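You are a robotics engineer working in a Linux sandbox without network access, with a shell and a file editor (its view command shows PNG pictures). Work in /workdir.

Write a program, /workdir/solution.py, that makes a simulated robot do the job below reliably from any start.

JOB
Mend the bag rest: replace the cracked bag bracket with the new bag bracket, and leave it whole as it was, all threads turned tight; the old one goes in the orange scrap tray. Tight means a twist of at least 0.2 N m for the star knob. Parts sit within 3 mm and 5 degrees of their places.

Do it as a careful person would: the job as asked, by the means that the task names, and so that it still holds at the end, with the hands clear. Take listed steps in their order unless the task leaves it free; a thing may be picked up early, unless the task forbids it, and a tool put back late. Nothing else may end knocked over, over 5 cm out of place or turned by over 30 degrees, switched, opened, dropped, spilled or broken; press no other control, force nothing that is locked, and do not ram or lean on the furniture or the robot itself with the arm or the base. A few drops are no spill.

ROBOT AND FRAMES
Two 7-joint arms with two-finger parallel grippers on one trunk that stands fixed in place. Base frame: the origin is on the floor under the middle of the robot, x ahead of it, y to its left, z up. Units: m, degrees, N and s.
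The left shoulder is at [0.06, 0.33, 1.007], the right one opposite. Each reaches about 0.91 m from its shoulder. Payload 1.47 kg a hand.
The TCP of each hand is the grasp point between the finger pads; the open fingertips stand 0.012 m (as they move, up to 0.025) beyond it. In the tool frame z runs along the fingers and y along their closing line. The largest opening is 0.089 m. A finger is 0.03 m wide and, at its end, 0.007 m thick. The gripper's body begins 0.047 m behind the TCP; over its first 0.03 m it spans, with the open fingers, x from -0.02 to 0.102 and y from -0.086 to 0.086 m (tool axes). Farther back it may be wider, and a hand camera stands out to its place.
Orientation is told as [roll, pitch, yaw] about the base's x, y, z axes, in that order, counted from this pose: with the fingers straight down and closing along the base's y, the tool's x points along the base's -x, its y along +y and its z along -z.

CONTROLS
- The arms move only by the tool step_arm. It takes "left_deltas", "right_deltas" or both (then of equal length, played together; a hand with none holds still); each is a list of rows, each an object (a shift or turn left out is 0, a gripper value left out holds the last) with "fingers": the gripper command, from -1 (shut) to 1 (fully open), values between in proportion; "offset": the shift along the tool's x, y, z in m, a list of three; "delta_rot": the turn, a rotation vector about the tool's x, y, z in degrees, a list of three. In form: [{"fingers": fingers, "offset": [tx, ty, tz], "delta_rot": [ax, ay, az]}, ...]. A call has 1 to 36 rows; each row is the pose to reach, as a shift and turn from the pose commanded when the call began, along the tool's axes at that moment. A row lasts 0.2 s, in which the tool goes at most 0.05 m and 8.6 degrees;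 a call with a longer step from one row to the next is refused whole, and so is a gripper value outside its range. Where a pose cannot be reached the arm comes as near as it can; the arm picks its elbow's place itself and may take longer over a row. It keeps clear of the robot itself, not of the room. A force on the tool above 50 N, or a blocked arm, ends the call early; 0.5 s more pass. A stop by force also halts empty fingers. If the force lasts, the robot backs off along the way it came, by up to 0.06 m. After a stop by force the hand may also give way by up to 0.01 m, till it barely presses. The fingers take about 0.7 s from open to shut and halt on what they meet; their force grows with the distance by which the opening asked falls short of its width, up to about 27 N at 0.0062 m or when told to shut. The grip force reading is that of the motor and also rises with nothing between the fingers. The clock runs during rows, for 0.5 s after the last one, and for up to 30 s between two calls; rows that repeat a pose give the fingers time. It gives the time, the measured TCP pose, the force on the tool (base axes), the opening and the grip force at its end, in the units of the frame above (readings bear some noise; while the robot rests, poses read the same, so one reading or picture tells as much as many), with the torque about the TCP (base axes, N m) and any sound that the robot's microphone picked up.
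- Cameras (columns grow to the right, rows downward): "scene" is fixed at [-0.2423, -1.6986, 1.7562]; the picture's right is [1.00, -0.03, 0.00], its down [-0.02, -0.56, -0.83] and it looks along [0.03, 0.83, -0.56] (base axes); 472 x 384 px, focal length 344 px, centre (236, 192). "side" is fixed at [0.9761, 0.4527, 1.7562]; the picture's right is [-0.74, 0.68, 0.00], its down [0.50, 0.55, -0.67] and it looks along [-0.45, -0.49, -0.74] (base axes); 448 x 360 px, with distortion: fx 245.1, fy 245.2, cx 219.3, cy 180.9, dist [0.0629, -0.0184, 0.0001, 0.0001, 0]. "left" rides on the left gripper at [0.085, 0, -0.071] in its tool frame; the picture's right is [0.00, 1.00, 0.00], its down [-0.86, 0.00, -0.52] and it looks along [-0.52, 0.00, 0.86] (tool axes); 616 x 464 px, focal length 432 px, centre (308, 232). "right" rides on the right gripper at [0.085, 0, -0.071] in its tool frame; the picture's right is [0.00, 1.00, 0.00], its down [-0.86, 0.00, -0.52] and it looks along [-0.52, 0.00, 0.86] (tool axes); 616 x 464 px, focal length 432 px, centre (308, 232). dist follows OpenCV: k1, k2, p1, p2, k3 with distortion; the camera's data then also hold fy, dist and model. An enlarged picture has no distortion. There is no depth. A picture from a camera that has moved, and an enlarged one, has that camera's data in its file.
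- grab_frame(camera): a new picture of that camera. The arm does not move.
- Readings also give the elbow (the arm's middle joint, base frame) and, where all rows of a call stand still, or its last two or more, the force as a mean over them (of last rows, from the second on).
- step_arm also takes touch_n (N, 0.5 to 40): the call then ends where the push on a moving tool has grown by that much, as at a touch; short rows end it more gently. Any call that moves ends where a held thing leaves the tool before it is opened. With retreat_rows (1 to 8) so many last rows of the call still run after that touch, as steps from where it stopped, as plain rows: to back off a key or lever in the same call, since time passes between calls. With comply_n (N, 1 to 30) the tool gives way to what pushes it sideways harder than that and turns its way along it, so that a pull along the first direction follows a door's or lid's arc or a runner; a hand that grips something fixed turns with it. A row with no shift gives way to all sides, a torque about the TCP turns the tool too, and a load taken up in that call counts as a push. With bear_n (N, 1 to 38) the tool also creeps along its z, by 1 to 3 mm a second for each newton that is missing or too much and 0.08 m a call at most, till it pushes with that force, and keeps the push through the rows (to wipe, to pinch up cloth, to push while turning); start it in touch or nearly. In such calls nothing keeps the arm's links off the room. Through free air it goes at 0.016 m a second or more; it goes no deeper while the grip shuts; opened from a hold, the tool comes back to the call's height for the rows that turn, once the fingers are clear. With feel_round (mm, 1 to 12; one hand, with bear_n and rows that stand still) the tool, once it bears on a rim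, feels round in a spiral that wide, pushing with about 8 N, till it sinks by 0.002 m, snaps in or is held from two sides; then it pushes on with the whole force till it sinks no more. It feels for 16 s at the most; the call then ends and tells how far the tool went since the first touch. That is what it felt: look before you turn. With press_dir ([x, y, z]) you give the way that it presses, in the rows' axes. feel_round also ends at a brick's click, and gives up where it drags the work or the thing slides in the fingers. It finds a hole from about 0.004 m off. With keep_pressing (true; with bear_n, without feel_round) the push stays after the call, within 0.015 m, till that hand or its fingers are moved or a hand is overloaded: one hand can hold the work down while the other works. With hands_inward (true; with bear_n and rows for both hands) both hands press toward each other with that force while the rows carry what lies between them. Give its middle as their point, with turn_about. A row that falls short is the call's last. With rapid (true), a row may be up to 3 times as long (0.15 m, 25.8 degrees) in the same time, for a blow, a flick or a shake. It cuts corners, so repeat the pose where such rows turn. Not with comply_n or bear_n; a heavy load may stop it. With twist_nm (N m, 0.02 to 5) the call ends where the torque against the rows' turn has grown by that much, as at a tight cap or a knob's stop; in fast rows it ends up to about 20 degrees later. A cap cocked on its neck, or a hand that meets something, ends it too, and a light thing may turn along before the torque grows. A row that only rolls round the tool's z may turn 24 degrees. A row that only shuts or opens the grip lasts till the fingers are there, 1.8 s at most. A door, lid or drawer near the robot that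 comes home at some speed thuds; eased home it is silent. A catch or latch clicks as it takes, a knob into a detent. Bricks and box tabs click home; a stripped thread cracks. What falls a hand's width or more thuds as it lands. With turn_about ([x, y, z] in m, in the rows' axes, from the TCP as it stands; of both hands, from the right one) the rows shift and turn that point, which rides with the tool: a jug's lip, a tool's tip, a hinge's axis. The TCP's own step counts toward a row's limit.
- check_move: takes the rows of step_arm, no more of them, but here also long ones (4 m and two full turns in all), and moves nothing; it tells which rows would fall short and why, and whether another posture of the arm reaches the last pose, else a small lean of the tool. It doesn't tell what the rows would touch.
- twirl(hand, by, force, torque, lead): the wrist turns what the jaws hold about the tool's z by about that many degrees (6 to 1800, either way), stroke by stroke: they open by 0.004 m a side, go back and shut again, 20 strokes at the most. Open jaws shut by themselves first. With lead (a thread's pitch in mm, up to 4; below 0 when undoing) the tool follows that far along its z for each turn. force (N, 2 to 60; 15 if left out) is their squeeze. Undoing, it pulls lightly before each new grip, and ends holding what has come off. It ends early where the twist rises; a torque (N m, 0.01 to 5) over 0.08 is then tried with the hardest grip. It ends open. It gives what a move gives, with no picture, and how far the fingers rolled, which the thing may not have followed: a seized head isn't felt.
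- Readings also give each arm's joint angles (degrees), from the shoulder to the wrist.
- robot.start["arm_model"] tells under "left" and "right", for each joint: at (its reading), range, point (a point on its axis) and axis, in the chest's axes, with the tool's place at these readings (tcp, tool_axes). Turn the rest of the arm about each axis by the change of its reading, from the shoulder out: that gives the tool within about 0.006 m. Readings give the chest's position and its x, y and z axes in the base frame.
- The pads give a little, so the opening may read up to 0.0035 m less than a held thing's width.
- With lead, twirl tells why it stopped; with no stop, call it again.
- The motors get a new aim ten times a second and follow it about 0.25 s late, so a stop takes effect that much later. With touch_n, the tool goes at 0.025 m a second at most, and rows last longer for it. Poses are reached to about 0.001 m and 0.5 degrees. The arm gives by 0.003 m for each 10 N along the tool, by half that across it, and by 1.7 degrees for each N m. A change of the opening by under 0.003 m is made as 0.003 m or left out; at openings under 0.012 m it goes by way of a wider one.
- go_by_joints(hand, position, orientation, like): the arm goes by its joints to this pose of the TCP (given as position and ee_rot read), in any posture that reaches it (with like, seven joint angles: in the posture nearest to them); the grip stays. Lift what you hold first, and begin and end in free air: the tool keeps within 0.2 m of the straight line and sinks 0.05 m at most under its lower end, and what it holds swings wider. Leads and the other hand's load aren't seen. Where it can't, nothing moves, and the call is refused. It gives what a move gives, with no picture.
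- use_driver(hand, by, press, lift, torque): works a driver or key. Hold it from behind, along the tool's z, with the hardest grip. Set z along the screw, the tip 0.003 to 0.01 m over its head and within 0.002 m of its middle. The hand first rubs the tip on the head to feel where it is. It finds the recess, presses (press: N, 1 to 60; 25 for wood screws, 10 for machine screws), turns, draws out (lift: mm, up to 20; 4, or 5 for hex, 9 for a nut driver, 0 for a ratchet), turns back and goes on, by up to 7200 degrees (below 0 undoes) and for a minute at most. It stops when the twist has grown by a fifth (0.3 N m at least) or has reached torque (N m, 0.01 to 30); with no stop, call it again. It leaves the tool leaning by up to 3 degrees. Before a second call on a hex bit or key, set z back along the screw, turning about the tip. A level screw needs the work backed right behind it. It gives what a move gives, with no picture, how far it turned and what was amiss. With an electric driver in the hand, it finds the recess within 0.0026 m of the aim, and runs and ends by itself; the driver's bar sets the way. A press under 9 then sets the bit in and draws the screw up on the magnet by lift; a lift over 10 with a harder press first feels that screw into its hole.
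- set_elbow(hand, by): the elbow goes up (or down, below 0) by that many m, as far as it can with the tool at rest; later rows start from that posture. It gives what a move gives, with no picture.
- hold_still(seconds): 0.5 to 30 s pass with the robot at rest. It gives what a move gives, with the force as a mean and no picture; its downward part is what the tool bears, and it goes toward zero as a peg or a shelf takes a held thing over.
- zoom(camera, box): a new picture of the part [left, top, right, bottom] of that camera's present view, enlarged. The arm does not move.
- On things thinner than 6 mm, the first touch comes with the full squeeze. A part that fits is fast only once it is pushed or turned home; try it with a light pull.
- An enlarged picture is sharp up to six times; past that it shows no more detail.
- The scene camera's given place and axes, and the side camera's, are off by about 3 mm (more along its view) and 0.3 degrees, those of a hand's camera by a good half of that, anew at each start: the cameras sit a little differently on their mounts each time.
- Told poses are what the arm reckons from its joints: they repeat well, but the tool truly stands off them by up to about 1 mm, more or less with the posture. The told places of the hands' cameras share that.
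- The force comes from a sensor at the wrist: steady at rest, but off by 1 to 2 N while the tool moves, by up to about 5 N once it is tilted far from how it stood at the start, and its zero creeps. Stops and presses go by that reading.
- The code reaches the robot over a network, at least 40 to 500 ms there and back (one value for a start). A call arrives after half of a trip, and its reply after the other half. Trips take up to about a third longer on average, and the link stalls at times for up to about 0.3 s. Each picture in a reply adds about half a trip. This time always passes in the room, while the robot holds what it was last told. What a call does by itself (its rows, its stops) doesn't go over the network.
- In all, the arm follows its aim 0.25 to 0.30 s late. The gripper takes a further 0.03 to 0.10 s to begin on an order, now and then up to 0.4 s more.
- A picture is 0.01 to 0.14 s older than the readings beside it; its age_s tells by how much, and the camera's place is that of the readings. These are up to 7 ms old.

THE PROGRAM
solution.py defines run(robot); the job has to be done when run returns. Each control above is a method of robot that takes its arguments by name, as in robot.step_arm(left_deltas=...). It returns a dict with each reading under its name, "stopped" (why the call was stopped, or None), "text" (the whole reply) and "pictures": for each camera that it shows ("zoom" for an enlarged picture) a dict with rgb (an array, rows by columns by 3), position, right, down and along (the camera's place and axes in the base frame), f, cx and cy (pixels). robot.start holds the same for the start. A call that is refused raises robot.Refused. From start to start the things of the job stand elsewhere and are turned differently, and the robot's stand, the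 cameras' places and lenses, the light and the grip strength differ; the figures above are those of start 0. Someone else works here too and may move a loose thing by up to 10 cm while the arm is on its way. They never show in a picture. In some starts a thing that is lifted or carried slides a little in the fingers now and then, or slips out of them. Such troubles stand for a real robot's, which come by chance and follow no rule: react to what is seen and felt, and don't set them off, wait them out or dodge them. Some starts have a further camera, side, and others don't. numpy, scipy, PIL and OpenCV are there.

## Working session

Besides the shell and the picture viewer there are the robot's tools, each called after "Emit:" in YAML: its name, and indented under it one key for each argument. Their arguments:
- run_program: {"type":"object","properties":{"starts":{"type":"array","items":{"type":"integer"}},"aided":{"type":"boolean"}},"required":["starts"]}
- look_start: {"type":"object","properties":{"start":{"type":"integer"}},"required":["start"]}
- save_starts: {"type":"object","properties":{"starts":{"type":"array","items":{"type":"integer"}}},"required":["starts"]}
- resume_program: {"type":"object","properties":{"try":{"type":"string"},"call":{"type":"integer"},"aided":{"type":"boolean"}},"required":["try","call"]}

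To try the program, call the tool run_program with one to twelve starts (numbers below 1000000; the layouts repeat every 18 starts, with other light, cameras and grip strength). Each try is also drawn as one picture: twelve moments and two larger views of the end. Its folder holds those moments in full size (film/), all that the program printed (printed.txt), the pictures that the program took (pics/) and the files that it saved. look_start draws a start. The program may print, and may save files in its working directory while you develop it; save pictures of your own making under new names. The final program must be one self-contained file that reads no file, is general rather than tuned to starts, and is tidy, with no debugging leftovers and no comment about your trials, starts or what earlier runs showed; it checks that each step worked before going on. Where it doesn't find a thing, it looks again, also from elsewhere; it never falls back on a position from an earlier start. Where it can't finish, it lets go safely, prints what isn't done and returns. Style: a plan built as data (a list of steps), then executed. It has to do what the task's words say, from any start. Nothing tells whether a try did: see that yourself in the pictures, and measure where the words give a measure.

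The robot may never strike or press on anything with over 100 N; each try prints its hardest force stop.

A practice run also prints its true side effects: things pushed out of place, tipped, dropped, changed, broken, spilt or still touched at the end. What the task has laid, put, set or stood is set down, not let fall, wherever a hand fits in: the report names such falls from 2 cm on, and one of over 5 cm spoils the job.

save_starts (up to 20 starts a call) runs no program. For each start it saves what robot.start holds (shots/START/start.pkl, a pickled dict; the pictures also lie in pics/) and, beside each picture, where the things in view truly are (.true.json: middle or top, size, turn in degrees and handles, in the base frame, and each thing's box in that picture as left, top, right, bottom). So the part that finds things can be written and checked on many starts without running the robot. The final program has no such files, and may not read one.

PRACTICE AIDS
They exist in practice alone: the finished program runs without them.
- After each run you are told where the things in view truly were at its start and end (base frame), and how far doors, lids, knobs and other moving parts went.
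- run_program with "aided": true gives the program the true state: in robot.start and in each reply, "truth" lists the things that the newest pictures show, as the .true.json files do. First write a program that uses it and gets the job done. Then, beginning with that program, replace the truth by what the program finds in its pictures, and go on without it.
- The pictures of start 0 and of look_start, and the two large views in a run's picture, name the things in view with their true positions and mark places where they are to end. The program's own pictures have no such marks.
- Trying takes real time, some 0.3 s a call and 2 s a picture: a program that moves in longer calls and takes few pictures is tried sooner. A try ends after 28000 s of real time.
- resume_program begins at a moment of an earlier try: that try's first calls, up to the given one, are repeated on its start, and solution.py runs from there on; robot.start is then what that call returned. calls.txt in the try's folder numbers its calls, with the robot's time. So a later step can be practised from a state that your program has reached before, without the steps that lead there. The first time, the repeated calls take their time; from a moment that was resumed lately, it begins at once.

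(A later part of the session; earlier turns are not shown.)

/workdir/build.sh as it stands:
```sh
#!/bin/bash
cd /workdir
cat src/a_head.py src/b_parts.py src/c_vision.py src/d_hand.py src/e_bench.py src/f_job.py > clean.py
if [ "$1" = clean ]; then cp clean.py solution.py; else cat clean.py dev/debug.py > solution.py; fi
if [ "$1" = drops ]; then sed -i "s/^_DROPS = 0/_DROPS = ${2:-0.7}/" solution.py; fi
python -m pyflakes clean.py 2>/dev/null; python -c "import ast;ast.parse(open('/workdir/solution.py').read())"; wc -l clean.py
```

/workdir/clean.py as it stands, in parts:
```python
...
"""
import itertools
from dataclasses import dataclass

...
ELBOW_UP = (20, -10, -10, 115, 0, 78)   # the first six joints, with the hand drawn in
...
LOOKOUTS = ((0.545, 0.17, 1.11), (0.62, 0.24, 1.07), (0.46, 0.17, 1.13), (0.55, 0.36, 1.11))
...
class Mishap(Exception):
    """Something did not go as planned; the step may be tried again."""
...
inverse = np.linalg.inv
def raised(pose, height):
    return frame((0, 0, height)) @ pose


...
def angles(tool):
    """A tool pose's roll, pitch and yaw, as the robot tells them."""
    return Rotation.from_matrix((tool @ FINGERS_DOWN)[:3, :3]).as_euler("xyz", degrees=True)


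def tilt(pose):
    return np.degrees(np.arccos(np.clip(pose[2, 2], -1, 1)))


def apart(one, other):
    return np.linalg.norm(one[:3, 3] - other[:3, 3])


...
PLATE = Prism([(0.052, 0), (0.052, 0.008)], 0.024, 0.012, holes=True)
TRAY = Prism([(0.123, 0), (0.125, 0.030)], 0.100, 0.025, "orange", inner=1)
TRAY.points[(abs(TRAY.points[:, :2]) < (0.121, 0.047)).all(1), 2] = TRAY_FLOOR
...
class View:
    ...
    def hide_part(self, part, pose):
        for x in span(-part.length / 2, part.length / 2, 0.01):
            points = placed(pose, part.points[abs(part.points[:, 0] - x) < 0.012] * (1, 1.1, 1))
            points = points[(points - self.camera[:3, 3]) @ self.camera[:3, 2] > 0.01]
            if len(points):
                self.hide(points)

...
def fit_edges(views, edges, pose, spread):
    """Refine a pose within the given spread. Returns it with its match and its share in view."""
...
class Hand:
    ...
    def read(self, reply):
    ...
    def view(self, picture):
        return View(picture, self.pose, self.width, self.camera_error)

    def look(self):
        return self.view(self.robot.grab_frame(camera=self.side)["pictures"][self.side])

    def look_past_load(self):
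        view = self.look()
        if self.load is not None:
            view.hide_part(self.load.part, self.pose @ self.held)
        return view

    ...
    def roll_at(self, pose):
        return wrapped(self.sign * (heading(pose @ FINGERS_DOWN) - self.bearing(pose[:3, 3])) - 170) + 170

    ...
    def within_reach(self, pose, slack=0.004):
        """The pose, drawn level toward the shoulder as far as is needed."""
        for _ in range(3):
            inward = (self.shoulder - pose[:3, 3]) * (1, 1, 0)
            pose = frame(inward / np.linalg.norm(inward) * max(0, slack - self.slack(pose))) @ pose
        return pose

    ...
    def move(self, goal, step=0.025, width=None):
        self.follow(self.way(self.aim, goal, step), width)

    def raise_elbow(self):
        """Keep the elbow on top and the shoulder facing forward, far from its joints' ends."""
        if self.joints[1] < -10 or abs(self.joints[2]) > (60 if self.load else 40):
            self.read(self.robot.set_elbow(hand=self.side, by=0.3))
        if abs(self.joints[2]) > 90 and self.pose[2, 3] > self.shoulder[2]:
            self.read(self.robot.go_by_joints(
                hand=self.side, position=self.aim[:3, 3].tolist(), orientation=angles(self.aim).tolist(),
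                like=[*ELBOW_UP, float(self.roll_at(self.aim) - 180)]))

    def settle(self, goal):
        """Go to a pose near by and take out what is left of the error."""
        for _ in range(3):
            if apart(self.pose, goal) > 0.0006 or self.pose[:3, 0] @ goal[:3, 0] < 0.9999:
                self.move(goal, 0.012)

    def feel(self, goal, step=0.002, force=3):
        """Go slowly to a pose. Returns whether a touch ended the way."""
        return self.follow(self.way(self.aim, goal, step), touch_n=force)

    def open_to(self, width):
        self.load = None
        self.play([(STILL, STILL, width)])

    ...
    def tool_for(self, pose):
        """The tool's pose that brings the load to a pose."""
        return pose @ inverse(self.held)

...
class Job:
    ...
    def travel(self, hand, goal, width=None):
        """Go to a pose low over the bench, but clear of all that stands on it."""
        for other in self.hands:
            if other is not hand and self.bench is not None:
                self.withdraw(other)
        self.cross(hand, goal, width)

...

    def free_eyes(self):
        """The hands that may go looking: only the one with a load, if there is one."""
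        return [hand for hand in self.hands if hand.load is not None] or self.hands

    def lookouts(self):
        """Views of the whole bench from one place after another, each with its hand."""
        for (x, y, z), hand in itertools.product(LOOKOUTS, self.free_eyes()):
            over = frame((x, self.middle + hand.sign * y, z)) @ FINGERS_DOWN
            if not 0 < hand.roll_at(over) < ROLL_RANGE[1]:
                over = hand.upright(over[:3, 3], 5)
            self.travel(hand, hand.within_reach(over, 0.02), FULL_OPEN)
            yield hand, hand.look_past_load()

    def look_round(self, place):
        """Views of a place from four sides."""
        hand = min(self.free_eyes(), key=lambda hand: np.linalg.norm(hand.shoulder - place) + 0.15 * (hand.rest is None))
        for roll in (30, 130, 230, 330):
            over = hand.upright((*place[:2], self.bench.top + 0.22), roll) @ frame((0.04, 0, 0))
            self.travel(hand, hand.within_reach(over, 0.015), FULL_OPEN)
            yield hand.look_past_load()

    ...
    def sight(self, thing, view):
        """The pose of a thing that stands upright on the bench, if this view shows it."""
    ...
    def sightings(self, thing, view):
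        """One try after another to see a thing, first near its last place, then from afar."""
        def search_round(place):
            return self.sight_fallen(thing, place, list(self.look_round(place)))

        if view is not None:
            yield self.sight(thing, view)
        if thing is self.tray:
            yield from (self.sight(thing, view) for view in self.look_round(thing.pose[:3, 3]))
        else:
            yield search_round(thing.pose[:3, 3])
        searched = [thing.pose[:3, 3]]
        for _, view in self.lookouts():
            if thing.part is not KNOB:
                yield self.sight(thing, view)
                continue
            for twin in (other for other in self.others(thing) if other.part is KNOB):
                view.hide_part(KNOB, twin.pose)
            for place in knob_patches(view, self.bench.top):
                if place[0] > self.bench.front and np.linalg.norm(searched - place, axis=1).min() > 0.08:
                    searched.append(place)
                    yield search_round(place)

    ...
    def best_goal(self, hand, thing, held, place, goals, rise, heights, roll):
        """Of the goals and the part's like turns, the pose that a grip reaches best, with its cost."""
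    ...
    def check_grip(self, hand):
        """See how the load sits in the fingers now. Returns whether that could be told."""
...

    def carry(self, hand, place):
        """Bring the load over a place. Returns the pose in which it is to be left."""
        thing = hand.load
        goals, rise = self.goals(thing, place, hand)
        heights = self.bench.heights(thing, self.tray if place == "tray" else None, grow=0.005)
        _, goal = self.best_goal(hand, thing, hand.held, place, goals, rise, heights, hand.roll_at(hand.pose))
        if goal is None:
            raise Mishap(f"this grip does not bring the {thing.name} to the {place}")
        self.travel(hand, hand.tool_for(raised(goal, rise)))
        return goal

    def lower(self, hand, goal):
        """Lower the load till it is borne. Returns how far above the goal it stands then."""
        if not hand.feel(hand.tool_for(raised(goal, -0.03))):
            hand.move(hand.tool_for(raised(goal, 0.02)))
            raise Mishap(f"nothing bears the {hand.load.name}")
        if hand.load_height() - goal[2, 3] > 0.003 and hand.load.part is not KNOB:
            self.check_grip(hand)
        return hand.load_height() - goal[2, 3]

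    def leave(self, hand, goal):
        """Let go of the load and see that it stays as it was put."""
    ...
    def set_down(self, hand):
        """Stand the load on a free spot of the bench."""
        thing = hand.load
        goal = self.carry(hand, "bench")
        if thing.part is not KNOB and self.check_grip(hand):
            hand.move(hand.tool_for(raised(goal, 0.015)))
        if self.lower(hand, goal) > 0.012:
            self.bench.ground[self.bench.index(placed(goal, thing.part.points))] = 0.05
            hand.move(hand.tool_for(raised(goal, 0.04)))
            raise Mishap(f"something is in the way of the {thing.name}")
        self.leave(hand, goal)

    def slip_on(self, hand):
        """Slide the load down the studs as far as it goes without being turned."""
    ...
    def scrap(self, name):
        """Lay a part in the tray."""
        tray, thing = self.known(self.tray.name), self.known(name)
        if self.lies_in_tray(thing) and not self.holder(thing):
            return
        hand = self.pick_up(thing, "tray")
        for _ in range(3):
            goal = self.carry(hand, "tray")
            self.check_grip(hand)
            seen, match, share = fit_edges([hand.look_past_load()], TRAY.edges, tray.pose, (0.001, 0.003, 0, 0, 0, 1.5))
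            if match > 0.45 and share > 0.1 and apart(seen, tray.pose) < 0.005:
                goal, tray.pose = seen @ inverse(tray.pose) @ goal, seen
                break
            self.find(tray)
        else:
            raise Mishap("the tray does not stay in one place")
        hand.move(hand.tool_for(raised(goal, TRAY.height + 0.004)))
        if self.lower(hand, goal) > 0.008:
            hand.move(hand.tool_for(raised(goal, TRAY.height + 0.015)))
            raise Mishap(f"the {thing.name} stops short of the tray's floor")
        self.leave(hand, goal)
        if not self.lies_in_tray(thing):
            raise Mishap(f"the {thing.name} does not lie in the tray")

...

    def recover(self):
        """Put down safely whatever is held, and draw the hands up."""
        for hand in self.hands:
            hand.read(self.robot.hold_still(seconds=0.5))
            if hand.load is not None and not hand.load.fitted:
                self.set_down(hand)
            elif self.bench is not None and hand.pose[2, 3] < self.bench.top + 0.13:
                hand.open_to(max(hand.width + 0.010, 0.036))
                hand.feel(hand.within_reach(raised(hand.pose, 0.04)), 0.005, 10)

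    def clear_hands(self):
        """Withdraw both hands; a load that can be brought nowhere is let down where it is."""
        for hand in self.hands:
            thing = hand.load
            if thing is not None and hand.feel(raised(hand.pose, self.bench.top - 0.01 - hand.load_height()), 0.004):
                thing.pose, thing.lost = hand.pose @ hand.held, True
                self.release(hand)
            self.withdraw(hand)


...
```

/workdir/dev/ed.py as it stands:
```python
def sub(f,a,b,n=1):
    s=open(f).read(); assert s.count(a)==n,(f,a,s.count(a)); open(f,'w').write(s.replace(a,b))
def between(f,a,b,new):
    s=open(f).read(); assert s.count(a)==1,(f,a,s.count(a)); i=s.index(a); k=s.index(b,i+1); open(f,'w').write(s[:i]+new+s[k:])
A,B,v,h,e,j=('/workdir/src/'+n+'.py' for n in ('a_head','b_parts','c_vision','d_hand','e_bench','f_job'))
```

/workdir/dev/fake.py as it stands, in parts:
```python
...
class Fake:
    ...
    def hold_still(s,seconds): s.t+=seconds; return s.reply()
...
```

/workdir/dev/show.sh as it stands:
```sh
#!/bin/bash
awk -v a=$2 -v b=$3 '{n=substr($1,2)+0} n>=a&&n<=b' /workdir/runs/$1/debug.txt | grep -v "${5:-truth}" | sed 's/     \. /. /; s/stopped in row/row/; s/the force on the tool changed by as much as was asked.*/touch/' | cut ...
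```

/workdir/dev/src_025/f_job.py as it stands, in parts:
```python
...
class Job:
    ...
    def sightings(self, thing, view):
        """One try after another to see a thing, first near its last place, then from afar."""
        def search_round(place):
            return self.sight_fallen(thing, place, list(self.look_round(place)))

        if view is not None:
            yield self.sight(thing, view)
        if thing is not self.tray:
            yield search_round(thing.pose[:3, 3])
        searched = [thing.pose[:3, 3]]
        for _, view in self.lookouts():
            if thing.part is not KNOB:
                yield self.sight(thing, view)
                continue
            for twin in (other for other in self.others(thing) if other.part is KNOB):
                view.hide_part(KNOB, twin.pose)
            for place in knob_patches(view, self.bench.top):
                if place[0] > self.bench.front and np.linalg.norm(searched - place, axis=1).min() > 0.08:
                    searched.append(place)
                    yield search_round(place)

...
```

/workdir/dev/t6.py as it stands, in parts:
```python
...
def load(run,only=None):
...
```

```bash
cd /workdir && cat > /tmp/e6.py <<'EOF'
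exec(open('/workdir/dev/ed.py').read())
sub(B,'"orange", inner=1)','"orange", inner=0)')
between(h,'    def look_past_load(self):','    # Reach','')
between(j,'    def free_eyes(self):','    def lookouts(self):','')
sub(j,'itertools.product(LOOKOUTS, self.free_eyes())','itertools.product(LOOKOUTS, self.hands)')
sub(j,'yield hand, hand.look_past_load()','yield hand, hand.look()')
sub(j,'yield hand.look_past_load()','yield hand.look()')
sub(j,'hand = min(self.free_eyes(), key','hand = min(self.hands, key')
sub(j,'''        if thing is self.tray:
            yield from (self.sight(thing, view) for view in self.look_round(thing.pose[:3, 3]))
        else:
''','''        if thing is not self.tray:
''')
between(j,'    def carry(self, hand, place):','    def lower(self','''    def load_goal(self, hand, place):
        """The pose in which the load is best left at a place, if any, and how far above it comes in."""
        thing = hand.load
        goals, rise = self.goals(thing, place, hand)
        heights = self.bench.heights(thing, self.tray if place == "tray" else None, grow=0.005)
        return self.best_goal(hand, thing, hand.held, place, goals, rise, heights, hand.roll_at(hand.pose))[1], rise

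    def carry(self, hand, place):
        """Bring the load over a place. Returns the pose in which it is to be left."""
        goal, rise = self.load_goal(hand, place)
        if goal is None:
            raise Mishap(f"this grip does not bring the {hand.load.name} to the {place}")
        self.travel(hand, hand.tool_for(raised(goal, rise)))
        return goal

''')
between(j,'        for _ in range(3):\n            goal = self.carry(hand, "tray")','        self.leave(hand, goal)\n        if not self.lies_in_tray','''        goal = self.carry(hand, "tray")
        self.check_grip(hand)
        view, tray.lost = hand.look(), True
        view.hide_part(thing.part, hand.pose @ hand.held)
        seen, match, share = fit_edges([view], TRAY.edges, tray.pose, (0.001, 0.003, 0, 0, 0, 1.5))
        if match < 0.45 or share < 0.1 or apart(seen, tray.pose) > 0.005:
            raise Mishap("the tray is not where it was")
        goal, tray.pose = seen @ inverse(tray.pose) @ goal, seen
        hand.move(hand.tool_for(raised(goal, TRAY.height + 0.004)))
        if self.lower(hand, goal) > 0.006:
            hand.move(hand.tool_for(raised(goal, TRAY.height + 0.015)))
            raise Mishap(f"the {thing.name} stops short of the tray's floor")
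        tray.lost = False
''')
between(j,'    def recover(self):','    def clear_hands','''    def put_away(self, hand):
        """Put the load down: the cracked bracket back on the studs if its grip allows, all else on the bench."""
        thing = hand.load
        goal = self.load_goal(hand, "studs")[0] if thing.cracked and hand.rest is not None else None
        if goal is None or tilt(goal) > 1:
            return self.set_down(hand)
        self.slip_on(hand)
        self.leave(hand, thing.pose)

    def recover(self):
        """Put down safely whatever is held, and draw the hands up."""
        for hand in self.hands:
            hand.read(self.robot.hold_still(seconds=0.5))
            if hand.load is not None and not hand.load.fitted:
                self.put_away(hand)
            elif self.bench is not None and hand.pose[2, 3] < self.bench.top + 0.13:
                hand.open_to(max(hand.width + 0.010, 0.036))
                hand.feel(hand.within_reach(raised(hand.pose, 0.04)), 0.005, 10)

''')
between(h,'        if abs(self.joints[2]) > 90 and','    def settle','''        if abs(self.joints[2]) > 90 and self.pose[2, 3] > self.shoulder[2]:
            with contextlib.suppress(self.robot.Refused):
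                self.read(self.robot.go_by_joints(
                    hand=self.side, position=self.aim[:3, 3].tolist(), orientation=angles(self.aim).tolist(),
                    like=[*ELBOW_UP, float(self.roll_at(self.aim) - 180)]))

''')
sub(A,'import itertools\n','import contextlib\nimport itertools\n')
EOF
python /tmp/e6.py && ./build.sh drops 0.000001 && awk 'length>120{print FILENAME": "FNR": "$0}' clean.py; dev/show.sh 027_start82 126 137 200 | grep '\] \. '; dev/show.sh 027_start77 140 175 150 | grep -v '\] \. ' | head -30
```

```text
1544 clean.py
clean.py: 1154:         grips = askew_grips(part, thing.pose) if thing.askew else level_grips(part, place == "bench" and not thing.fitted)
[126 333s] . l step 26  [0.6166, 0.146, 1.0405] [0.0, 0.0, 143.3] F [-0.1, -0.1, -1.7] Tz 0.03 w 0.036 g 27 j 46,26,-38,75,16,84,-28  
[127 339s] . l step 22  [0.5447, 0.1245, 1.1099] [-0.1, 0.0, 0.0] F [-0.1, 0.4, -1.8] Tz 0.02 w 0.036 g 27 j 38,11,-18,80,4,89,-159  
[129 342s] . l step 9  [0.6201, 0.1943, 1.0698] [-0.1, -0.1, 0.0] F [-0.2, 0.0, -1.6] Tz 0.02 w 0.036 g 27 j 31,22,-24,73,9,86,-172  
[131 346s] . l step 12  [0.4598, 0.1248, 1.1303] [-0.1, -0.1, 0.0] F [-0.1, 0.4, -2.1] Tz 0.01 w 0.036 g 26 j 43,-5,-15,95,-1,89,-152  
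[133 352s] . l step 13  [0.5502, 0.3138, 1.1102] [-0.1, -0.1, 0.0] F [-0.2, 0.0, -1.7] Tz 0.01 w 0.036 g 27 j 116,-48,-73,86,-47,105,-145  
[135 354s] . l hold 0 {'seconds': 0.5} [0.5503, 0.3139, 1.1098] [-0.1, -0.1, 0.0] F [-0.5, 0.2, -1.9] Tz 0.02 w 0.036 g 27 j 116,-48,-73,86,-47,105,-145  
[136 356s] . l set_ 0 {'hand': 'left', 'by': 0.3} [0.5499, 0.3138, 1.1099] [-0.2, -0.1, 0.0] F [-0.2, 0.2, -1.8] Tz 0.02 w 0.036 g 27 j 111,-12,-100,90,-12,88,-169  left hand out of reach, approached 
[140 335s] !! Trouble (let go safely): this grip does not bring the cracked bracket to the bench
[140 335s] == let go safely
[147 360s] == lay the cracked bracket in the scrap tray
[150 366s]    fit TRAY (0.6808,0.1219,0.7375 y5.4 t0.0) m0.82 s0.74 d [-13.3  19.6   0. ] [0.  0.  2.7]
[150 366s]  < sight scrap tray _ -> (0.6808,0.1219,0.7375 y5.4 t0.0)
[160 388s]    search 4 231237 21.4s ['(0.5596,-0.3892,0.7377 y169.4 t0.4) m0.62 s1.00', '(0.6033,-0.3089,0.7604 y146.0 t73.7) m0.35 s0.84', '(0.6270,-
[160 388s]    fit BRACKET (0.5596,-0.3892,0.7377 y169.4 t0.5) m0.62 s1.00 d [-0.  0.  0.] [ 0.1 -0.   0. ]
[160 388s]    fit BRACKET (0.5598,-0.3892,0.7537 y169.5 t179.7) m0.43 s1.00 d [-0.1 -0.1  0.1] [-0.5 -0.5 -0.1]
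[160 388s]  < sight_fallen cracked bracket _ _ -> (0.5596,-0.3892,0.7377 y169.4 t0.5)
[160 388s]  < choose_grip cracked bracket tray -> (right (-0.0146,0.0000,0.0333 y180.0 t150.0))
[162 424s]    fit BRACKET (0.5613,-0.3890,0.7375 y169.3 t0.0) m0.47 s0.72 d [-1.6 -0.6  0. ] [ 0.   0.  -0.1]
[162 424s]    search 1 46200 1.5s ['(0.6273,-0.2805,0.7375 y126.0 t0.0) m0.43 s0.38', '(0.5576,-0.2719,0.7375 y4.2 t0.0) m0.32 s0.38', '(0.4817,-0.520
[162 424s]    crack None
[162 424s]    crack None
[162 424s]    crack None
[162 424s]    crack None
[162 424s]    crack None
[162 424s]    crack False
[162 424s]  < sight cracked bracket _ -> None
[170 446s]    search 4 231962 22.0s ['(0.5595,-0.3890,0.7374 y169.4 t0.5) m0.62 s1.00', '(0.5941,-0.3050,0.7680 y142.6 t72.6) m0.31 s0.86', '(0.5772,-
[170 446s]    fit BRACKET (0.5595,-0.3890,0.7374 y169.4 t0.4) m0.62 s1.00 d [-0. -0.  0.] [-0.  0. -0.]
[170 446s]    fit BRACKET (0.5596,-0.3890,0.7533 y169.6 t179.9) m0.43 s1.00 d [-0.1  0.   0. ] [-0.3 -0.4 -0.2]
[170 446s]  < sight_fallen cracked bracket _ _ -> (0.5595,-0.3890,0.7374 y169.4 t0.4)
[170 446s]  < choose_grip cracked bracket tray -> (right (0.0000,0.0000,0.0329 y180.0 t160.0))
[172 482s]    fit BRACKET (0.5607,-0.3886,0.7375 y169.5 t0.0) m0.46 s0.81 d [-1.2 -0.6  0. ] [0.  0.  0.1]
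[172 482s]    search 1 42416 1.4s ['(0.6291,-0.2786,0.7375 y121.7 t0.0) m0.47 s0.29', '(0.6273,-0.4025,0.7375 y167.2 t0.0) m0.31 s0.52', '(0.5224,-0.3
[172 482s]    crack None
[172 482s]    crack None
[172 482s]    crack None
[172 482s]    crack None
```

```bash
cd /workdir && wc -l src/*.py && cat build.sh && cat src/a_head.py src/b_parts.py
```

```text
  118 src/a_head.py
  168 src/b_parts.py
  278 src/c_vision.py
  157 src/d_hand.py
  111 src/e_bench.py
  712 src/f_job.py
 1544 total
#!/bin/bash
cd /workdir
cat src/a_head.py src/b_parts.py src/c_vision.py src/d_hand.py src/e_bench.py src/f_job.py > clean.py
if [ "$1" = clean ]; then cp clean.py solution.py; else cat clean.py dev/debug.py > solution.py; fi
if [ "$1" = drops ]; then sed -i "s/^_DROPS = 0/_DROPS = ${2:-0.7}/" solution.py; fi
python -m pyflakes clean.py 2>/dev/null; python -c "import ast;ast.parse(open('/workdir/solution.py').read())"; wc -l clean.py
"""Mend the bag rest: swap the cracked bag bracket for the new one.

The job is the list PLAN at the end of this file. Each step looks for its part with a hand
camera, moves it, and checks the result by sight, grip width, height or torque. A step that
goes wrong is begun again from what the cameras show. Units: m, degrees, N.
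"""
import contextlib
import itertools
from dataclasses import dataclass

import cv2
import numpy as np
from scipy import ndimage
from scipy.optimize import least_squares
from scipy.spatial.transform import Rotation

# The bag rest. Heights are above the bench.
STUD_PITCH = 0.068
STUD_TOP = 0.080
BRACKET_SEAT, PLATE_SEAT, KNOB_SEAT = 0.042, 0.058, 0.066
THREAD_LEAD, THREAD_LENGTH = 0.001, 0.006
TIGHT, TIGHT_AIM = 0.2, 0.3
TRAY_FLOOR = 0.004

# The robot.
SHOULDER = (0.06, 0.33, 1.007)
ARM_LENGTH, WRIST_BACK, WRIST_ASIDE = 0.649, 0.247, 0.076
ROLL_RANGE = (27.0, 337.0)      # the tool's yaw, counted from the arm's own bearing
ELBOW_UP = (20, -10, -10, 115, 0, 78)   # the first six joints, with the hand drawn in
FULL_OPEN = 0.089
FINGER_HALF = 0.015
FINGER_ROOM = 0.010             # left on each side of a part as the fingers come down round it
SIDE_GIVE = 0.00015             # m for each N across the tool
MAX_LEAN = 55                   # of the tool, to stand a toppled part up again
STILL = (0, 0, 0)

# Places for the hands, with y counted toward each hand's own side.
HOME = (0.42, 0.35, 1.05)
LOOKOUTS = ((0.545, 0.17, 1.11), (0.62, 0.24, 1.07), (0.46, 0.17, 1.13), (0.55, 0.36, 1.11))
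TRIES, STROKES = 6, 12


class Mishap(Exception):
    """Something did not go as planned; the step may be tried again."""


# ---------------------------------------------------------------- frames

def frame(position=(0, 0, 0), yaw=0.0, pitch=0.0, roll=0.0):
    """A 4 x 4 pose from a position and turns about the x, y and z axes, in that order."""
    pose = np.eye(4)
    pose[:3, :3] = Rotation.from_euler("xyz", [roll, pitch, yaw], degrees=True).as_matrix()
    pose[:3, 3] = position
    return pose


FINGERS_DOWN = np.diag([-1.0, 1.0, -1.0, 1.0])
inverse = np.linalg.inv


def raised(pose, height):
    return frame((0, 0, height)) @ pose


def placed(pose, points):
    """Points of a part's own frame in the frame that its pose is given in."""
    return np.asarray(points, float) @ pose[:3, :3].T + pose[:3, 3]


def nudged(pose, changes):
    """The pose after each change: a shift and a rotation vector in its own axes."""
    changes = np.atleast_2d(changes)
    steps = np.tile(np.eye(4), (len(changes), 1, 1))
    steps[:, :3, 3] = changes[:, :3]
    steps[:, :3, :3] = Rotation.from_rotvec(changes[:, 3:], degrees=True).as_matrix()
    return pose @ steps


def change(start, end):
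    """The shift and the rotation vector, in a pose's own axes, that lead to another pose."""
    step = inverse(start) @ end
    return np.append(step[:3, 3], Rotation.from_matrix(step[:3, :3]).as_rotvec(degrees=True))


def heading(pose):
    return np.degrees(np.arctan2(pose[1, 0], pose[0, 0]))


def angles(tool):
    """A tool pose's roll, pitch and yaw, as the robot tells them."""
    return Rotation.from_matrix((tool @ FINGERS_DOWN)[:3, :3]).as_euler("xyz", degrees=True)


def tilt(pose):
    return np.degrees(np.arccos(np.clip(pose[2, 2], -1, 1)))


def apart(one, other):
    return np.linalg.norm(one[:3, 3] - other[:3, 3])


def wrapped(angle, period=360.0):
    return (angle + period / 2) % period - period / 2


def grid(*axes):
    return np.stack(np.meshgrid(*axes, indexing="ij"), -1).reshape(-1, len(axes))


def span(low, high, step):
    return np.linspace(low, high, max(2, int(np.ceil((high - low) / step)) + 1))


def ring(radius, height, count):
    angles = np.arange(count) * 2 * np.pi / count
    return np.stack([radius * np.cos(angles), radius * np.sin(angles), np.full(count, height)], 1)


# ---------------------------------------------------------------- shapes

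class Edges:
    """A part's edges as short segments, each with its two faces' normals and a weight."""

    def __init__(self, channel):
        self.channel = channel
        self.ends, self.normals = np.zeros((0, 2, 3)), np.zeros((0, 2, 3))
        self.outline, self.inner = np.zeros(0), np.zeros(0)

    def add(self, start, end, normals, outline, inner, step=1.0):
        """An edge weighs `outline` where one of its faces is seen and `inner` where both are."""
        count = max(1, round(np.linalg.norm(np.subtract(end, start)) / step))
        points = np.linspace(start, end, count + 1)
        self.ends = np.concatenate([self.ends, np.stack([points[:-1], points[1:]], 1)])
        self.normals = np.concatenate([self.normals, np.tile(normals, (count, 1, 1))])
        self.outline = np.append(self.outline, np.full(count, outline))
        self.inner = np.append(self.inner, np.full(count, inner))

    def add_hole(self, centre, radius, facing=1, count=8):
        rim = centre + ring(radius * (1 + 3.3 / count ** 2), 0, count)
        for start, end in zip(rim, np.roll(rim, -1, 0)):
            self.add(start, end, [(0, 0, facing)] * 2, 1, 1)


class Prism:
    """A part with one side profile all across its width. Its origin is the middle of its foot."""

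    turns, sure_match = (0, 180), 0.42

    def __init__(self, half_profile, width, step=1.0, channel="grey", inner=0.5, holes=False):
        half = np.array(half_profile, float)
        profile = np.concatenate([half, half[::-1] * (-1, 1)])
        self.length, self.width, self.height = 2 * half[:, 0].max(), width, half[:, 1].max()
        self.middle_height = half[-1, 1]
        following = np.roll(profile, -1, 0)
        run = following - profile
        normals = np.stack([run[:, 1], 0 * run[:, 0], -run[:, 0]], 1)
        self.edges, points = Edges(channel), []
        for k, ((x0, z0), (x1, z1)) in enumerate(zip(profile, following)):
            for y in (-width / 2, width / 2):
                self.edges.add((x0, y, z0), (x1, y, z1), [normals[k], (0, y, 0)], 1, inner, step)
            self.edges.add((x0, -width / 2, z0), (x0, width / 2, z0),
                           [normals[k - 1], normals[k]], 1.5, inner, step)
            for share, y in grid(span(0, 1, 0.004 / np.hypot(*run[k])), span(-width / 2, width / 2, 0.004)):
                points.append((x0 + share * (x1 - x0), y, z0 + share * (z1 - z0)))
        self.points = np.array(points)
        for x in (-STUD_PITCH / 2, STUD_PITCH / 2) if holes else ():
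            self.edges.add_hole((x, 0, self.middle_height), 0.0039)
            self.edges.add_hole((x, 0, 0), 0.0039, -1)


class Knob:
    """The star knob: a round body with seven ribs and a hole through its middle."""

    turns, sure_match = tuple(range(0, 360, 30)), 0.55
    width, length, height, middle_height, ribs = 0.026, 0.026, 0.018, 0.018, 7

    def __init__(self):
        self.hull = np.concatenate([ring(0.0115, 0, 21), ring(0.0132, self.height, 21)] + [
            placed(frame(yaw=aside), ring(radius - 0.00005 * abs(aside), height, self.ribs))
            for aside in (-6, 0, 6) for radius, height in ((0.0141, 0.004), (0.0147, 0.0167))])
        self.points = np.concatenate([ring(r, z, 16) for r in (0, 0.005, 0.0095, 0.014) for z in (0, self.height)])
        self.hole, self.foot, self.edges = Edges("gold"), Edges("grey"), Edges("gold")
        self.foot.add_hole((0, 0, 0), 0.010, -1, count=24)
        self.hole.add_hole((0, 0, self.height), 0.003, count=12)
        self.edges.add_hole((0, 0, self.height), 0.003)
        self.edges.add_hole((0, 0, 0), 0.003, -1)
        profile = np.array([(0, 0, 0), (0.0102, 0, 0), (0.0139, 0, 0.004), (0.0145, 0, 0.0167),
                            (0.0127, 0, self.height), (0, 0, self.height)])
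        normals = np.cross((0, 1, 0), np.diff(profile, axis=0))
        for yaw, k in itertools.product(range(0, 360, 24), range(1, 5)):
            left, middle, right = (frame(yaw=yaw + aside) for aside in (-12, 0, 12))
            self.edges.add(placed(left, profile[k]), placed(right, profile[k]),
                           placed(middle, normals[k - 1:k + 1]), 1, k in (1, 4))
            if k < 3:
                self.edges.add(*placed(middle, profile[k:k + 2]),
                               [placed(left, normals[k]), placed(right, normals[k])], 1, 0, 0.006)


BRACKET = Prism([(0.0675, 0), (0.0907, 0.0125), (0.0975, 0.023), (0.104, 0.047), (0.0945, 0.0497),
                 (0.0855, 0.0264), (0.0672, 0.016)], 0.036, 0.018, "light", holes=True)
PLATE = Prism([(0.052, 0), (0.052, 0.008)], 0.024, 0.012, holes=True)
TRAY = Prism([(0.123, 0), (0.125, 0.030)], 0.100, 0.025, "orange", inner=0)
TRAY.points[(abs(TRAY.points[:, :2]) < (0.121, 0.047)).all(1), 2] = TRAY_FLOOR
REST_BAR = Prism([(0.113, 0), (0.113, BRACKET_SEAT)], 0.034)
REST_FOOT = Prism([(0.078, 0), (0.078, 0.011)], 0.096)
KNOB = Knob()


def middle(part, pose):
    return placed(pose, (0, 0, part.middle_height / 2))


def turned_over(part, pose):
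    return pose @ frame((0, 0, part.middle_height), roll=180)


def covers(part, pose, points):
    """Which points lie over or under a part."""
    return (abs(placed(inverse(pose), points)[..., :2]) < (part.length / 2, part.width / 2)).all(-1)


def fingertip(width):
    """How far the fingertips stand beyond the TCP at an opening."""
    return np.interp(width, (0, 0.026, 0.045, 0.06, FULL_OPEN), (0.0258, 0.0264, 0.0252, 0.0225, 0.0137))


def hand_points(width):
    """Points on the underside of the hand, in the tool frame."""
    half, across = width / 2, (-FINGER_HALF, 0, FINGER_HALF)
    finger = [(x, side * (half + y), z) for x in across for side in (-1, 1) for y, z in (
        (0, fingertip(width)), (0.007, fingertip(width)), (0.017, 0.008), (0.028, -0.02),
        (0.04, -0.035), (0.05, -0.047))]
    return np.concatenate([
        finger,
        grid(span(-0.028, 0.028, 0.014), span(-0.052, 0.052, 0.014), [-0.047]),
        grid(span(0.042, 0.11, 0.014), span(-0.02, 0.02, 0.014), [-0.06]),
        grid((-0.06, -0.044), span(-0.03, 0.03, 0.015), [-0.082]),
        ring(0.055, -0.13, 16)])


def grip_pose(part, pitch=0, offset=0.0, lean=0):
    """The tool's pose in a part's frame: pitched and shifted along the part, leaning across it."""
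    slope = np.radians(pitch)
    height = (0.22 * part.middle_height + fingertip(part.width) * np.cos(slope)
              + FINGER_HALF * abs(np.sin(slope)))
    lift = (part.width / 2 + FINGER_ROOM + 0.005) * abs(np.sin(np.radians(lean)))
    return frame((0, 0, lift), roll=lean) @ frame((offset, 0, height), pitch=pitch) @ FINGERS_DOWN


def level_grips(part, may_lean):
    """Grips for a part that stands upright: (cost, the tool's pose in the part's frame)."""
    for turn, pitch, shift, lean in itertools.product(
            part.turns, (0, 10, -10, 20, 30), (0, 0.07, -0.07, 0.14, -0.14, 0.22, -0.22)[:1 if part is KNOB else None],
            (0, 4, -4, 7, -7, 10, -10) if may_lean else (0,)):
        yield (abs(pitch) / 14 + 15 * abs(shift) + abs(lean) / 2,
               frame(yaw=turn) @ grip_pose(part, pitch, shift * part.length, lean))


def askew_grips(part, pose):
    """Grips for a part that lies any way: (cost, the tool's pose in the part's frame)."""
    if part is KNOB:
        ways = grid(range(0, 360, 15), [0], range(-15, 165, 15), [0])
    else:
        ways = grid(part.turns, (0, 90, 180, 270), range(-45, 60, 15), np.arange(-2, 3) * 0.1 * part.length)
    for yaw, roll, pitch, offset in ways:
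        side = frame((offset, 0, part.middle_height / 2), yaw, 0, roll) @ frame(pitch=pitch)
        slope = tilt(pose @ side)
        if slope < 48:
            grip = side @ FINGERS_DOWN
            reach = fingertip(gripped_width(part, inverse(grip))) + FINGER_HALF * np.sin(np.radians(slope)) / 2
            for cost, depth in ((0, 0.003), (0.4, -0.001)):
                yield cost + slope / 25 + 15 * abs(offset) + abs(pitch) / 50, grip @ frame((0, 0, depth - reach))


def gripped_width(part, held):
    """The opening of the fingers on a part that has a pose in the tool frame."""
    return part.middle_height if abs(held[1, 2]) > 0.7 else part.width


def slant(part, held, lean):
    """The pose nearest to upright in which a held part can meet the ground, the tool leaning no more than so far."""
    along = held[2, :3] * (part is KNOB, 1, 1) + (0, 1e-6, 0)
    axis = np.cross(along, (0, 0, -1))
    excess = max(0, np.degrees(np.arctan2(np.linalg.norm(axis), -along[2])) - lean)
    pose = nudged(np.eye(4), [0, 0, 0, *(excess * axis / np.linalg.norm(axis))])[0]
    return frame(-middle(part, pose) * (1, 1, 0) - (0, 0, placed(pose, part.points)[:, 2].min())) @ pose
```

```bash
cd /workdir && cat src/c_vision.py
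```

```text
# ---------------------------------------------------------------- seeing

class View:
    """One picture of a hand camera, with the places that the hand itself hides."""

    def __init__(self, picture, tool, width, camera_error):
        self.raw = np.asarray(picture["rgb"], np.uint8)
        self.focal, self.centre = picture["f"], np.array([picture["cx"], picture["cy"]])
        self.told = np.eye(4)
        self.told[:3] = np.column_stack([picture[k] for k in ("right", "down", "along", "position")])
        self.camera = self.told
        self.clear = np.ones(self.raw.shape[:2], np.uint8)
        self.clear[:3], self.clear[-3:], self.clear[:, :3], self.clear[:, -3:] = 0, 0, 0, 0
        for side in (-1, 1):
            finger = [(x, side * (width / 2 + y), fingertip(width) - back) for x in (-0.0155, 0.0155)
                      for y, back in ((-0.001, 0), (0.009, 0), (0.016, 0.017), (0.03, 0.05), (-0.001, 0.06))]
            self.hide(placed(tool, finger))
        self.correct(camera_error)

    def hide(self, points):
        self.clear &= 1 - self.silhouette(points)
        self.cache = {}

    def hide_part(self, part, pose):
        for x in span(-part.length / 2, part.length / 2, 0.01):
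            points = placed(pose, part.points[abs(part.points[:, 0] - x) < 0.012] * (1, 1.1, 1))
            points = points[(points - self.camera[:3, 3]) @ self.camera[:3, 2] > 0.01]
            if len(points):
                self.hide(points)

    def correct(self, camera_error):
        self.camera = nudged(self.told, camera_error)[0]

    def project(self, points):
        local = (points - self.camera[:3, 3]) @ self.camera[:3, :3]
        return self.centre + self.focal * local[..., :2] / np.maximum(local[..., 2:], 1e-3)

    def cast(self, pixels, height):
        """Where the rays through pixels meet a level plane."""
        slopes = (np.asarray(pixels, float) - self.centre) / self.focal
        rays = slopes @ self.camera[:3, :2].T + self.camera[:3, 2]
        return self.camera[:3, 3] + rays * (height - self.camera[2, 3]) / np.minimum(rays[..., 2:], -1e-3)

    def scale(self, point):
        """Pixels to the metre at a point."""
        return self.focal / max((point - self.camera[:3, 3]) @ self.camera[:3, 2], 0.02)

    def silhouette(self, points):
        mask = np.zeros(self.raw.shape[:2], np.uint8)
        corners = np.clip(self.project(points), -5000, 5000).round().astype(np.int32)
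        return cv2.fillConvexPoly(mask, cv2.convexHull(corners), 1)

    def under(self, mask, points):
        """The mask's values where points show in the picture; 0 outside it."""
        u, v = np.moveaxis(self.project(points).round().astype(int), -1, 0)
        inside = (u >= 0) & (u < mask.shape[1]) & (v >= 0) & (v < mask.shape[0])
        return mask[v * inside, u * inside] * inside

    def channel(self, name):
        """The picture as one number a pixel: brightness, or how yellow or orange it is."""
        if name not in self.cache:
            rgb = cv2.GaussianBlur(self.raw.astype(np.float32), (0, 0), 0.7)
            spread = (rgb.max(2) - rgb.min(2)) / (rgb.max(2) + 1)
            neutral = rgb[(spread < 0.35) & (rgb.max(2) > 50) & (rgb.max(2) < 240)]
            if len(neutral) > 1000:
                cast = np.median(neutral / neutral.mean(1, keepdims=True), 0)
                rgb = rgb / cast
            red, green, blue = np.moveaxis(rgb, 2, 0)
            hue = (green - blue) / np.maximum(red - blue, 1)
            vivid = np.clip(((red - blue) / (red + blue + 12) - 0.2) / 0.2, 0, 1)
            self.cache.update(
                grey=np.log(rgb.mean(2) + 8), light=np.log(np.maximum(red, rgb.mean(2)) + 8),
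                spread=(rgb.max(2) - rgb.min(2)) / (rgb.max(2) + 10), gold=np.log(np.maximum(red - blue, 0) + 8),
                yellow=vivid * np.clip((0.29 - abs(hue - 0.74)) / 0.08, 0, 1),
                orange=vivid * np.clip((0.22 - abs(hue - 0.33)) / 0.08, 0, 1))
        return self.cache[name]

    def steps(self, name, blur):
        """The channel's gradient, scaled to the height of a step, and where it can be trusted."""
        key = name, round(blur, 1)
        if key not in self.cache:
            smooth = cv2.GaussianBlur(self.channel(name), (0, 0), blur)
            dv, du = np.gradient(smooth * 2.5 * blur)
            trusted = cv2.distanceTransform(self.clear, cv2.DIST_L2, 3) > blur
            self.cache[key] = np.dstack([du, dv, trusted]).astype(np.float32)
        return self.cache[key]


def edge_sums(view, edges, poses, blur, samples):
    """For each pose: the weight of the edges that the picture bears out, that it could, and of all."""
    turns, places = poses[:, :3, :3], poses[:, :3, 3]
    ends = edges.ends.reshape(-1, 3) @ turns.transpose(0, 2, 1) + places[:, None]
    ends = view.project(ends).astype(np.float32).reshape(len(poses), -1, 2, 2)
    run = ends[:, :, 1] - ends[:, :, 0]
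    steps = view.steps(edges.channel, max(1.0, blur * view.scale(places.mean(0))))
    found = sum(cv2.remap(steps, ends[:, :, 0] + np.float32((k + 0.5) / samples) * run, None,
                          cv2.INTER_LINEAR) for k in range(samples)) / samples
    length = np.linalg.norm(run, axis=2) + 1e-6
    across = abs(found[..., 0] * run[..., 1] - found[..., 1] * run[..., 0]) / length
    along = abs(found[..., 0] * run[..., 0] + found[..., 1] * run[..., 1]) / length
    contrast = np.maximum(across - along, 0)
    eye = np.einsum("kji,kj->ki", turns, view.camera[:3, 3] - places)
    facing = eye @ edges.normals.reshape(-1, 3).T > (edges.normals * edges.ends[:, :1]).sum(2).ravel()
    faces = facing.reshape(len(poses), -1, 2).sum(2)
    weight = (faces == 1) * edges.outline + (faces == 2) * edges.inner
    seen = weight * found[..., 2] ** 2
    return np.array([seen * contrast / (contrast + 0.15), seen, weight]).sum(2)


def edge_match(views, edges, poses, blur, samples=5):
    """For each pose: how well the edges lie on those of the pictures, and the share in view."""
    found, seen, weight = sum(edge_sums(view, edges, poses, blur, samples) for view in views)
    return found / (seen + 1e-6), seen / (weight + 1e-6)


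def merit(match, share):
    """A match counts for more, the more of the part it rests on."""
    return 0.2 + (match - 0.2) * np.sqrt(share)


def fit_edges(views, edges, pose, spread):
    """Refine a pose within the given spread. Returns it with its match and its share in view."""
    random, spread = np.random.default_rng(0), np.array(spread, float)
    best, scatter = np.zeros(6), np.eye(6)
    for share in (1, 0.5, 0.25, 0.12, 0.06):
        for _ in range(4):
            units = random.multivariate_normal(best, scatter, 200)
            units[0] = best
            worth = merit(*edge_match(views, edges, nudged(pose, units * spread), 0.4 * share * spread[:3].max()))
            elite = units[np.argsort(0.002 * (units ** 2 @ (spread > 0)) - worth)[:25]]
            steps, best = elite - best, elite[:8].mean(0)
            scatter = 0.3 * scatter + steps.T @ steps / len(steps) + np.eye(6) * (0.04 * share) ** 2
    pose = nudged(pose, best * spread)
    match, share = edge_match(views, edges, pose, 0.0004)
    return pose[0], match[0], share[0]


def search_yaws(part):
    return np.arange(0, 180, 24 * part.width / part.length)


def search_edges(views, part, poses, spread, count):
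    """The best of many rough poses of a part, refined, best first."""
    worth = np.concatenate([merit(*edge_match(views, part.edges, poses[k:k + 2000], part.width / 12, 1))
                            for k in range(0, len(poses), 2000)] + [[]])
    fits, places = [], poses @ (0, 0, part.middle_height / 2, 1)
    while len(fits) < count and worth.max(initial=0) > 0:
        best = worth.argmax()
        alike = poses[:, :3, 2] @ poses[best, :3, 2] > 0.7
        worth[alike & (np.linalg.norm(places - places[best], axis=1) < 0.42 * part.width)] = 0
        fits.append(fit_edges(views, part.edges, poses[best], spread))
    return sorted(fits, key=lambda fit: -merit(*fit[1:]))


def shows_crack(view, pose):
    """Whether a bracket has a crack, a thin pale line across one end of its top; None if unsure."""
    lines = []
    for end in (-1, 1):
        points = placed(pose, grid(end * span(0.048, 0.066, 0.0004), span(-0.012, 0.012, 0.002), [0.016]))
        if view.under(view.clear, points).mean() > 0.9:
            grey = view.under(view.channel("grey"), points).reshape(-1, len(span(-0.012, 0.012, 0.002)))
            lines.append(np.median(ndimage.white_tophat(grey, (15, 1)).max(0)))
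    if lines and max(lines) > 0.6:
        return True
    return False if len(lines) == 2 and max(lines) < 0.12 else None


def yellow_blobs(view):
    """The outlines of the yellow patches."""
    mask = cv2.morphologyEx((view.channel("yellow") > 0.5).astype(np.uint8), cv2.MORPH_OPEN, np.ones((3, 3)))
    mask = cv2.morphologyEx(mask, cv2.MORPH_CLOSE, np.ones((5, 5)))
    outlines = cv2.findContours(mask, cv2.RETR_EXTERNAL, cv2.CHAIN_APPROX_NONE)[0]
    return [outline[:, 0] for outline in outlines if cv2.contourArea(outline) > 120]


def patch_middle(outline):
    return (outline.min(0) + outline.max(0)) / 2


def fit_outline(view, outline, place):
    """Fit an upright knob near a place to a patch's outline. Returns its pose and the misfit in metres."""
    directions = ring(1, 0, 36)[:, :2].T
    reach = (outline @ directions).max(0) + 0.3

    def misfit(units, rib):
        pose = frame(place + (0.01 * units[0], 0.01 * units[1], 0), rib + 10 * units[2])
        model = (view.project(placed(pose, KNOB.hull)) @ directions).max(0)
        return np.append((model - reach) / (0.0004 * view.scale(place)), units * (1, 1, 0.01))

    fits = [least_squares(misfit, np.zeros(3), args=(rib,), loss="soft_l1", max_nfev=15)
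            for rib in np.arange(3) * 120 / KNOB.ribs]
    best = min(fits, key=lambda fit: fit.cost)
    return frame(place + best.x * (0.01, 0.01, 0)), 0.0004 * np.sqrt(np.mean(best.fun[:-3] ** 2))


def upright_knobs(view, height):
    """The poses of the knobs that stand with their feet at a height."""
    knobs = []
    for outline in yellow_blobs(view):
        place = view.cast(patch_middle(outline), height + 0.011) - (0, 0, 0.011)
        pose, misfit = fit_outline(view, outline, place)
        if misfit < 0.0012:
            pose, match, _ = fit_edges([view], KNOB.hole, pose, (0.0008, 0.0008, 0, 0, 0, 0))
            if match > 0.4:
                knobs.append(pose)
    return knobs


def right_way_up(views, part, pose):
    """The pose, or the part turned over in the same place if the pictures bear that out better."""
    both = np.array([pose, turned_over(part, pose)])
    if part is BRACKET:
        fits = [fit_edges(views, part.edges, pose, (0.003, 0.002, 0.002, 3, 2, 1)) for pose in both]
        return max(fits, key=lambda fit: merit(*fit[1:]))[0]
    if part is PLATE:
        return both[np.argmax(both[:, 2, 2])]
    if abs(pose[2, 2]) > 0.7:
        found, seen, _ = sum(edge_sums(view, KNOB.foot, both, 0.0004, 5) for view in views)
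        return both[np.argmax(found - 0.2 * seen)]
    return pose


def patch_size(view, outline, place):
    return np.sqrt(cv2.contourArea(cv2.convexHull(outline))) / view.scale(place)


def knob_patches(view, height):
    """The places of the yellow patches that could be knobs lying any way up at a height."""
    places = [(outline, view.cast(patch_middle(outline), height + 0.011)) for outline in yellow_blobs(view)]
    return [place for outline, place in places
            if view.under(view.clear, place) and 0.018 < patch_size(view, outline, place) < 0.032]


def sight_rest(view):
    """The rest's frame on the bench, from the nearest pair of knobs a stud pitch apart."""
    eye, found = view.camera[:3, 3], []
    for pair in itertools.combinations(yellow_blobs(view), 2):
        rays = view.cast([patch_middle(outline) for outline in pair], eye[2] - 1) - eye
        middles = eye + rays * STUD_PITCH / np.linalg.norm(rays[0] - rays[1])
        if all(0.022 < patch_size(view, *patch) < 0.032 for patch in zip(pair, middles)):
            dx, dy, _ = middles[1] - middles[0]
            foot = middles.mean(0) - (0, 0, KNOB_SEAT + 0.011)
            found.append(frame(foot, np.degrees(np.arctan2(dy, dx)) % 180))
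    return max(found, key=lambda pose: pose[2, 3], default=None)


def bare_bench(view, rest):
    """Which pixels show the bare bench top: smooth, grey, and reaching to before the rest."""
    grey, steps = view.channel("grey"), view.steps("grey", 1.5)
    smooth = (np.hypot(steps[..., 0], steps[..., 1]) < 0.07) & (view.channel("spread") < 0.14)
    smooth &= view.clear > 0
    level = np.percentile(grey[smooth], 70) if smooth.any() else np.inf
    labels, _ = ndimage.label(ndimage.binary_opening(smooth & (grey > level - 0.75), iterations=2))
    bench = np.zeros_like(smooth)
    for label in np.flatnonzero(np.bincount(labels.ravel())[1:] > 600) + 1:
        patch = labels == label
        nearest = view.cast(np.argwhere(patch)[::20, ::-1], rest[2, 3])[:, 0].min()
        if nearest < rest[0, 3] + 0.08 and np.percentile(grey[patch], 80) > level - 0.3:
            bench |= patch
    return ndimage.binary_closing(bench, iterations=2)


def may_show(view, part):
    """Which pixels have a part's colour."""
    if part in (KNOB, TRAY):
        return view.channel("yellow" if part is KNOB else "orange") > 0.5
    return ndimage.binary_dilation(view.channel("spread") < 0.35, iterations=3) & (view.clear > 0)


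def plausible(views, part, poses):
    """The poses in which a part's middle line has the part's colour in all the pictures."""
    line = np.array([(share * part.length, 0, part.middle_height / 2, 1) for share in np.linspace(-0.3, 0.3, 6)])
    points = (poses[:, :3] @ line.T).transpose(0, 2, 1)
    shown = sum(view.under(may_show(view, part), points).sum(1) for view in views)
    in_view = sum(view.under(view.clear, points).sum(1) for view in views)
    return poses[shown > (0.6 if part is KNOB else 0.85) * np.maximum(in_view, len(line))]
```

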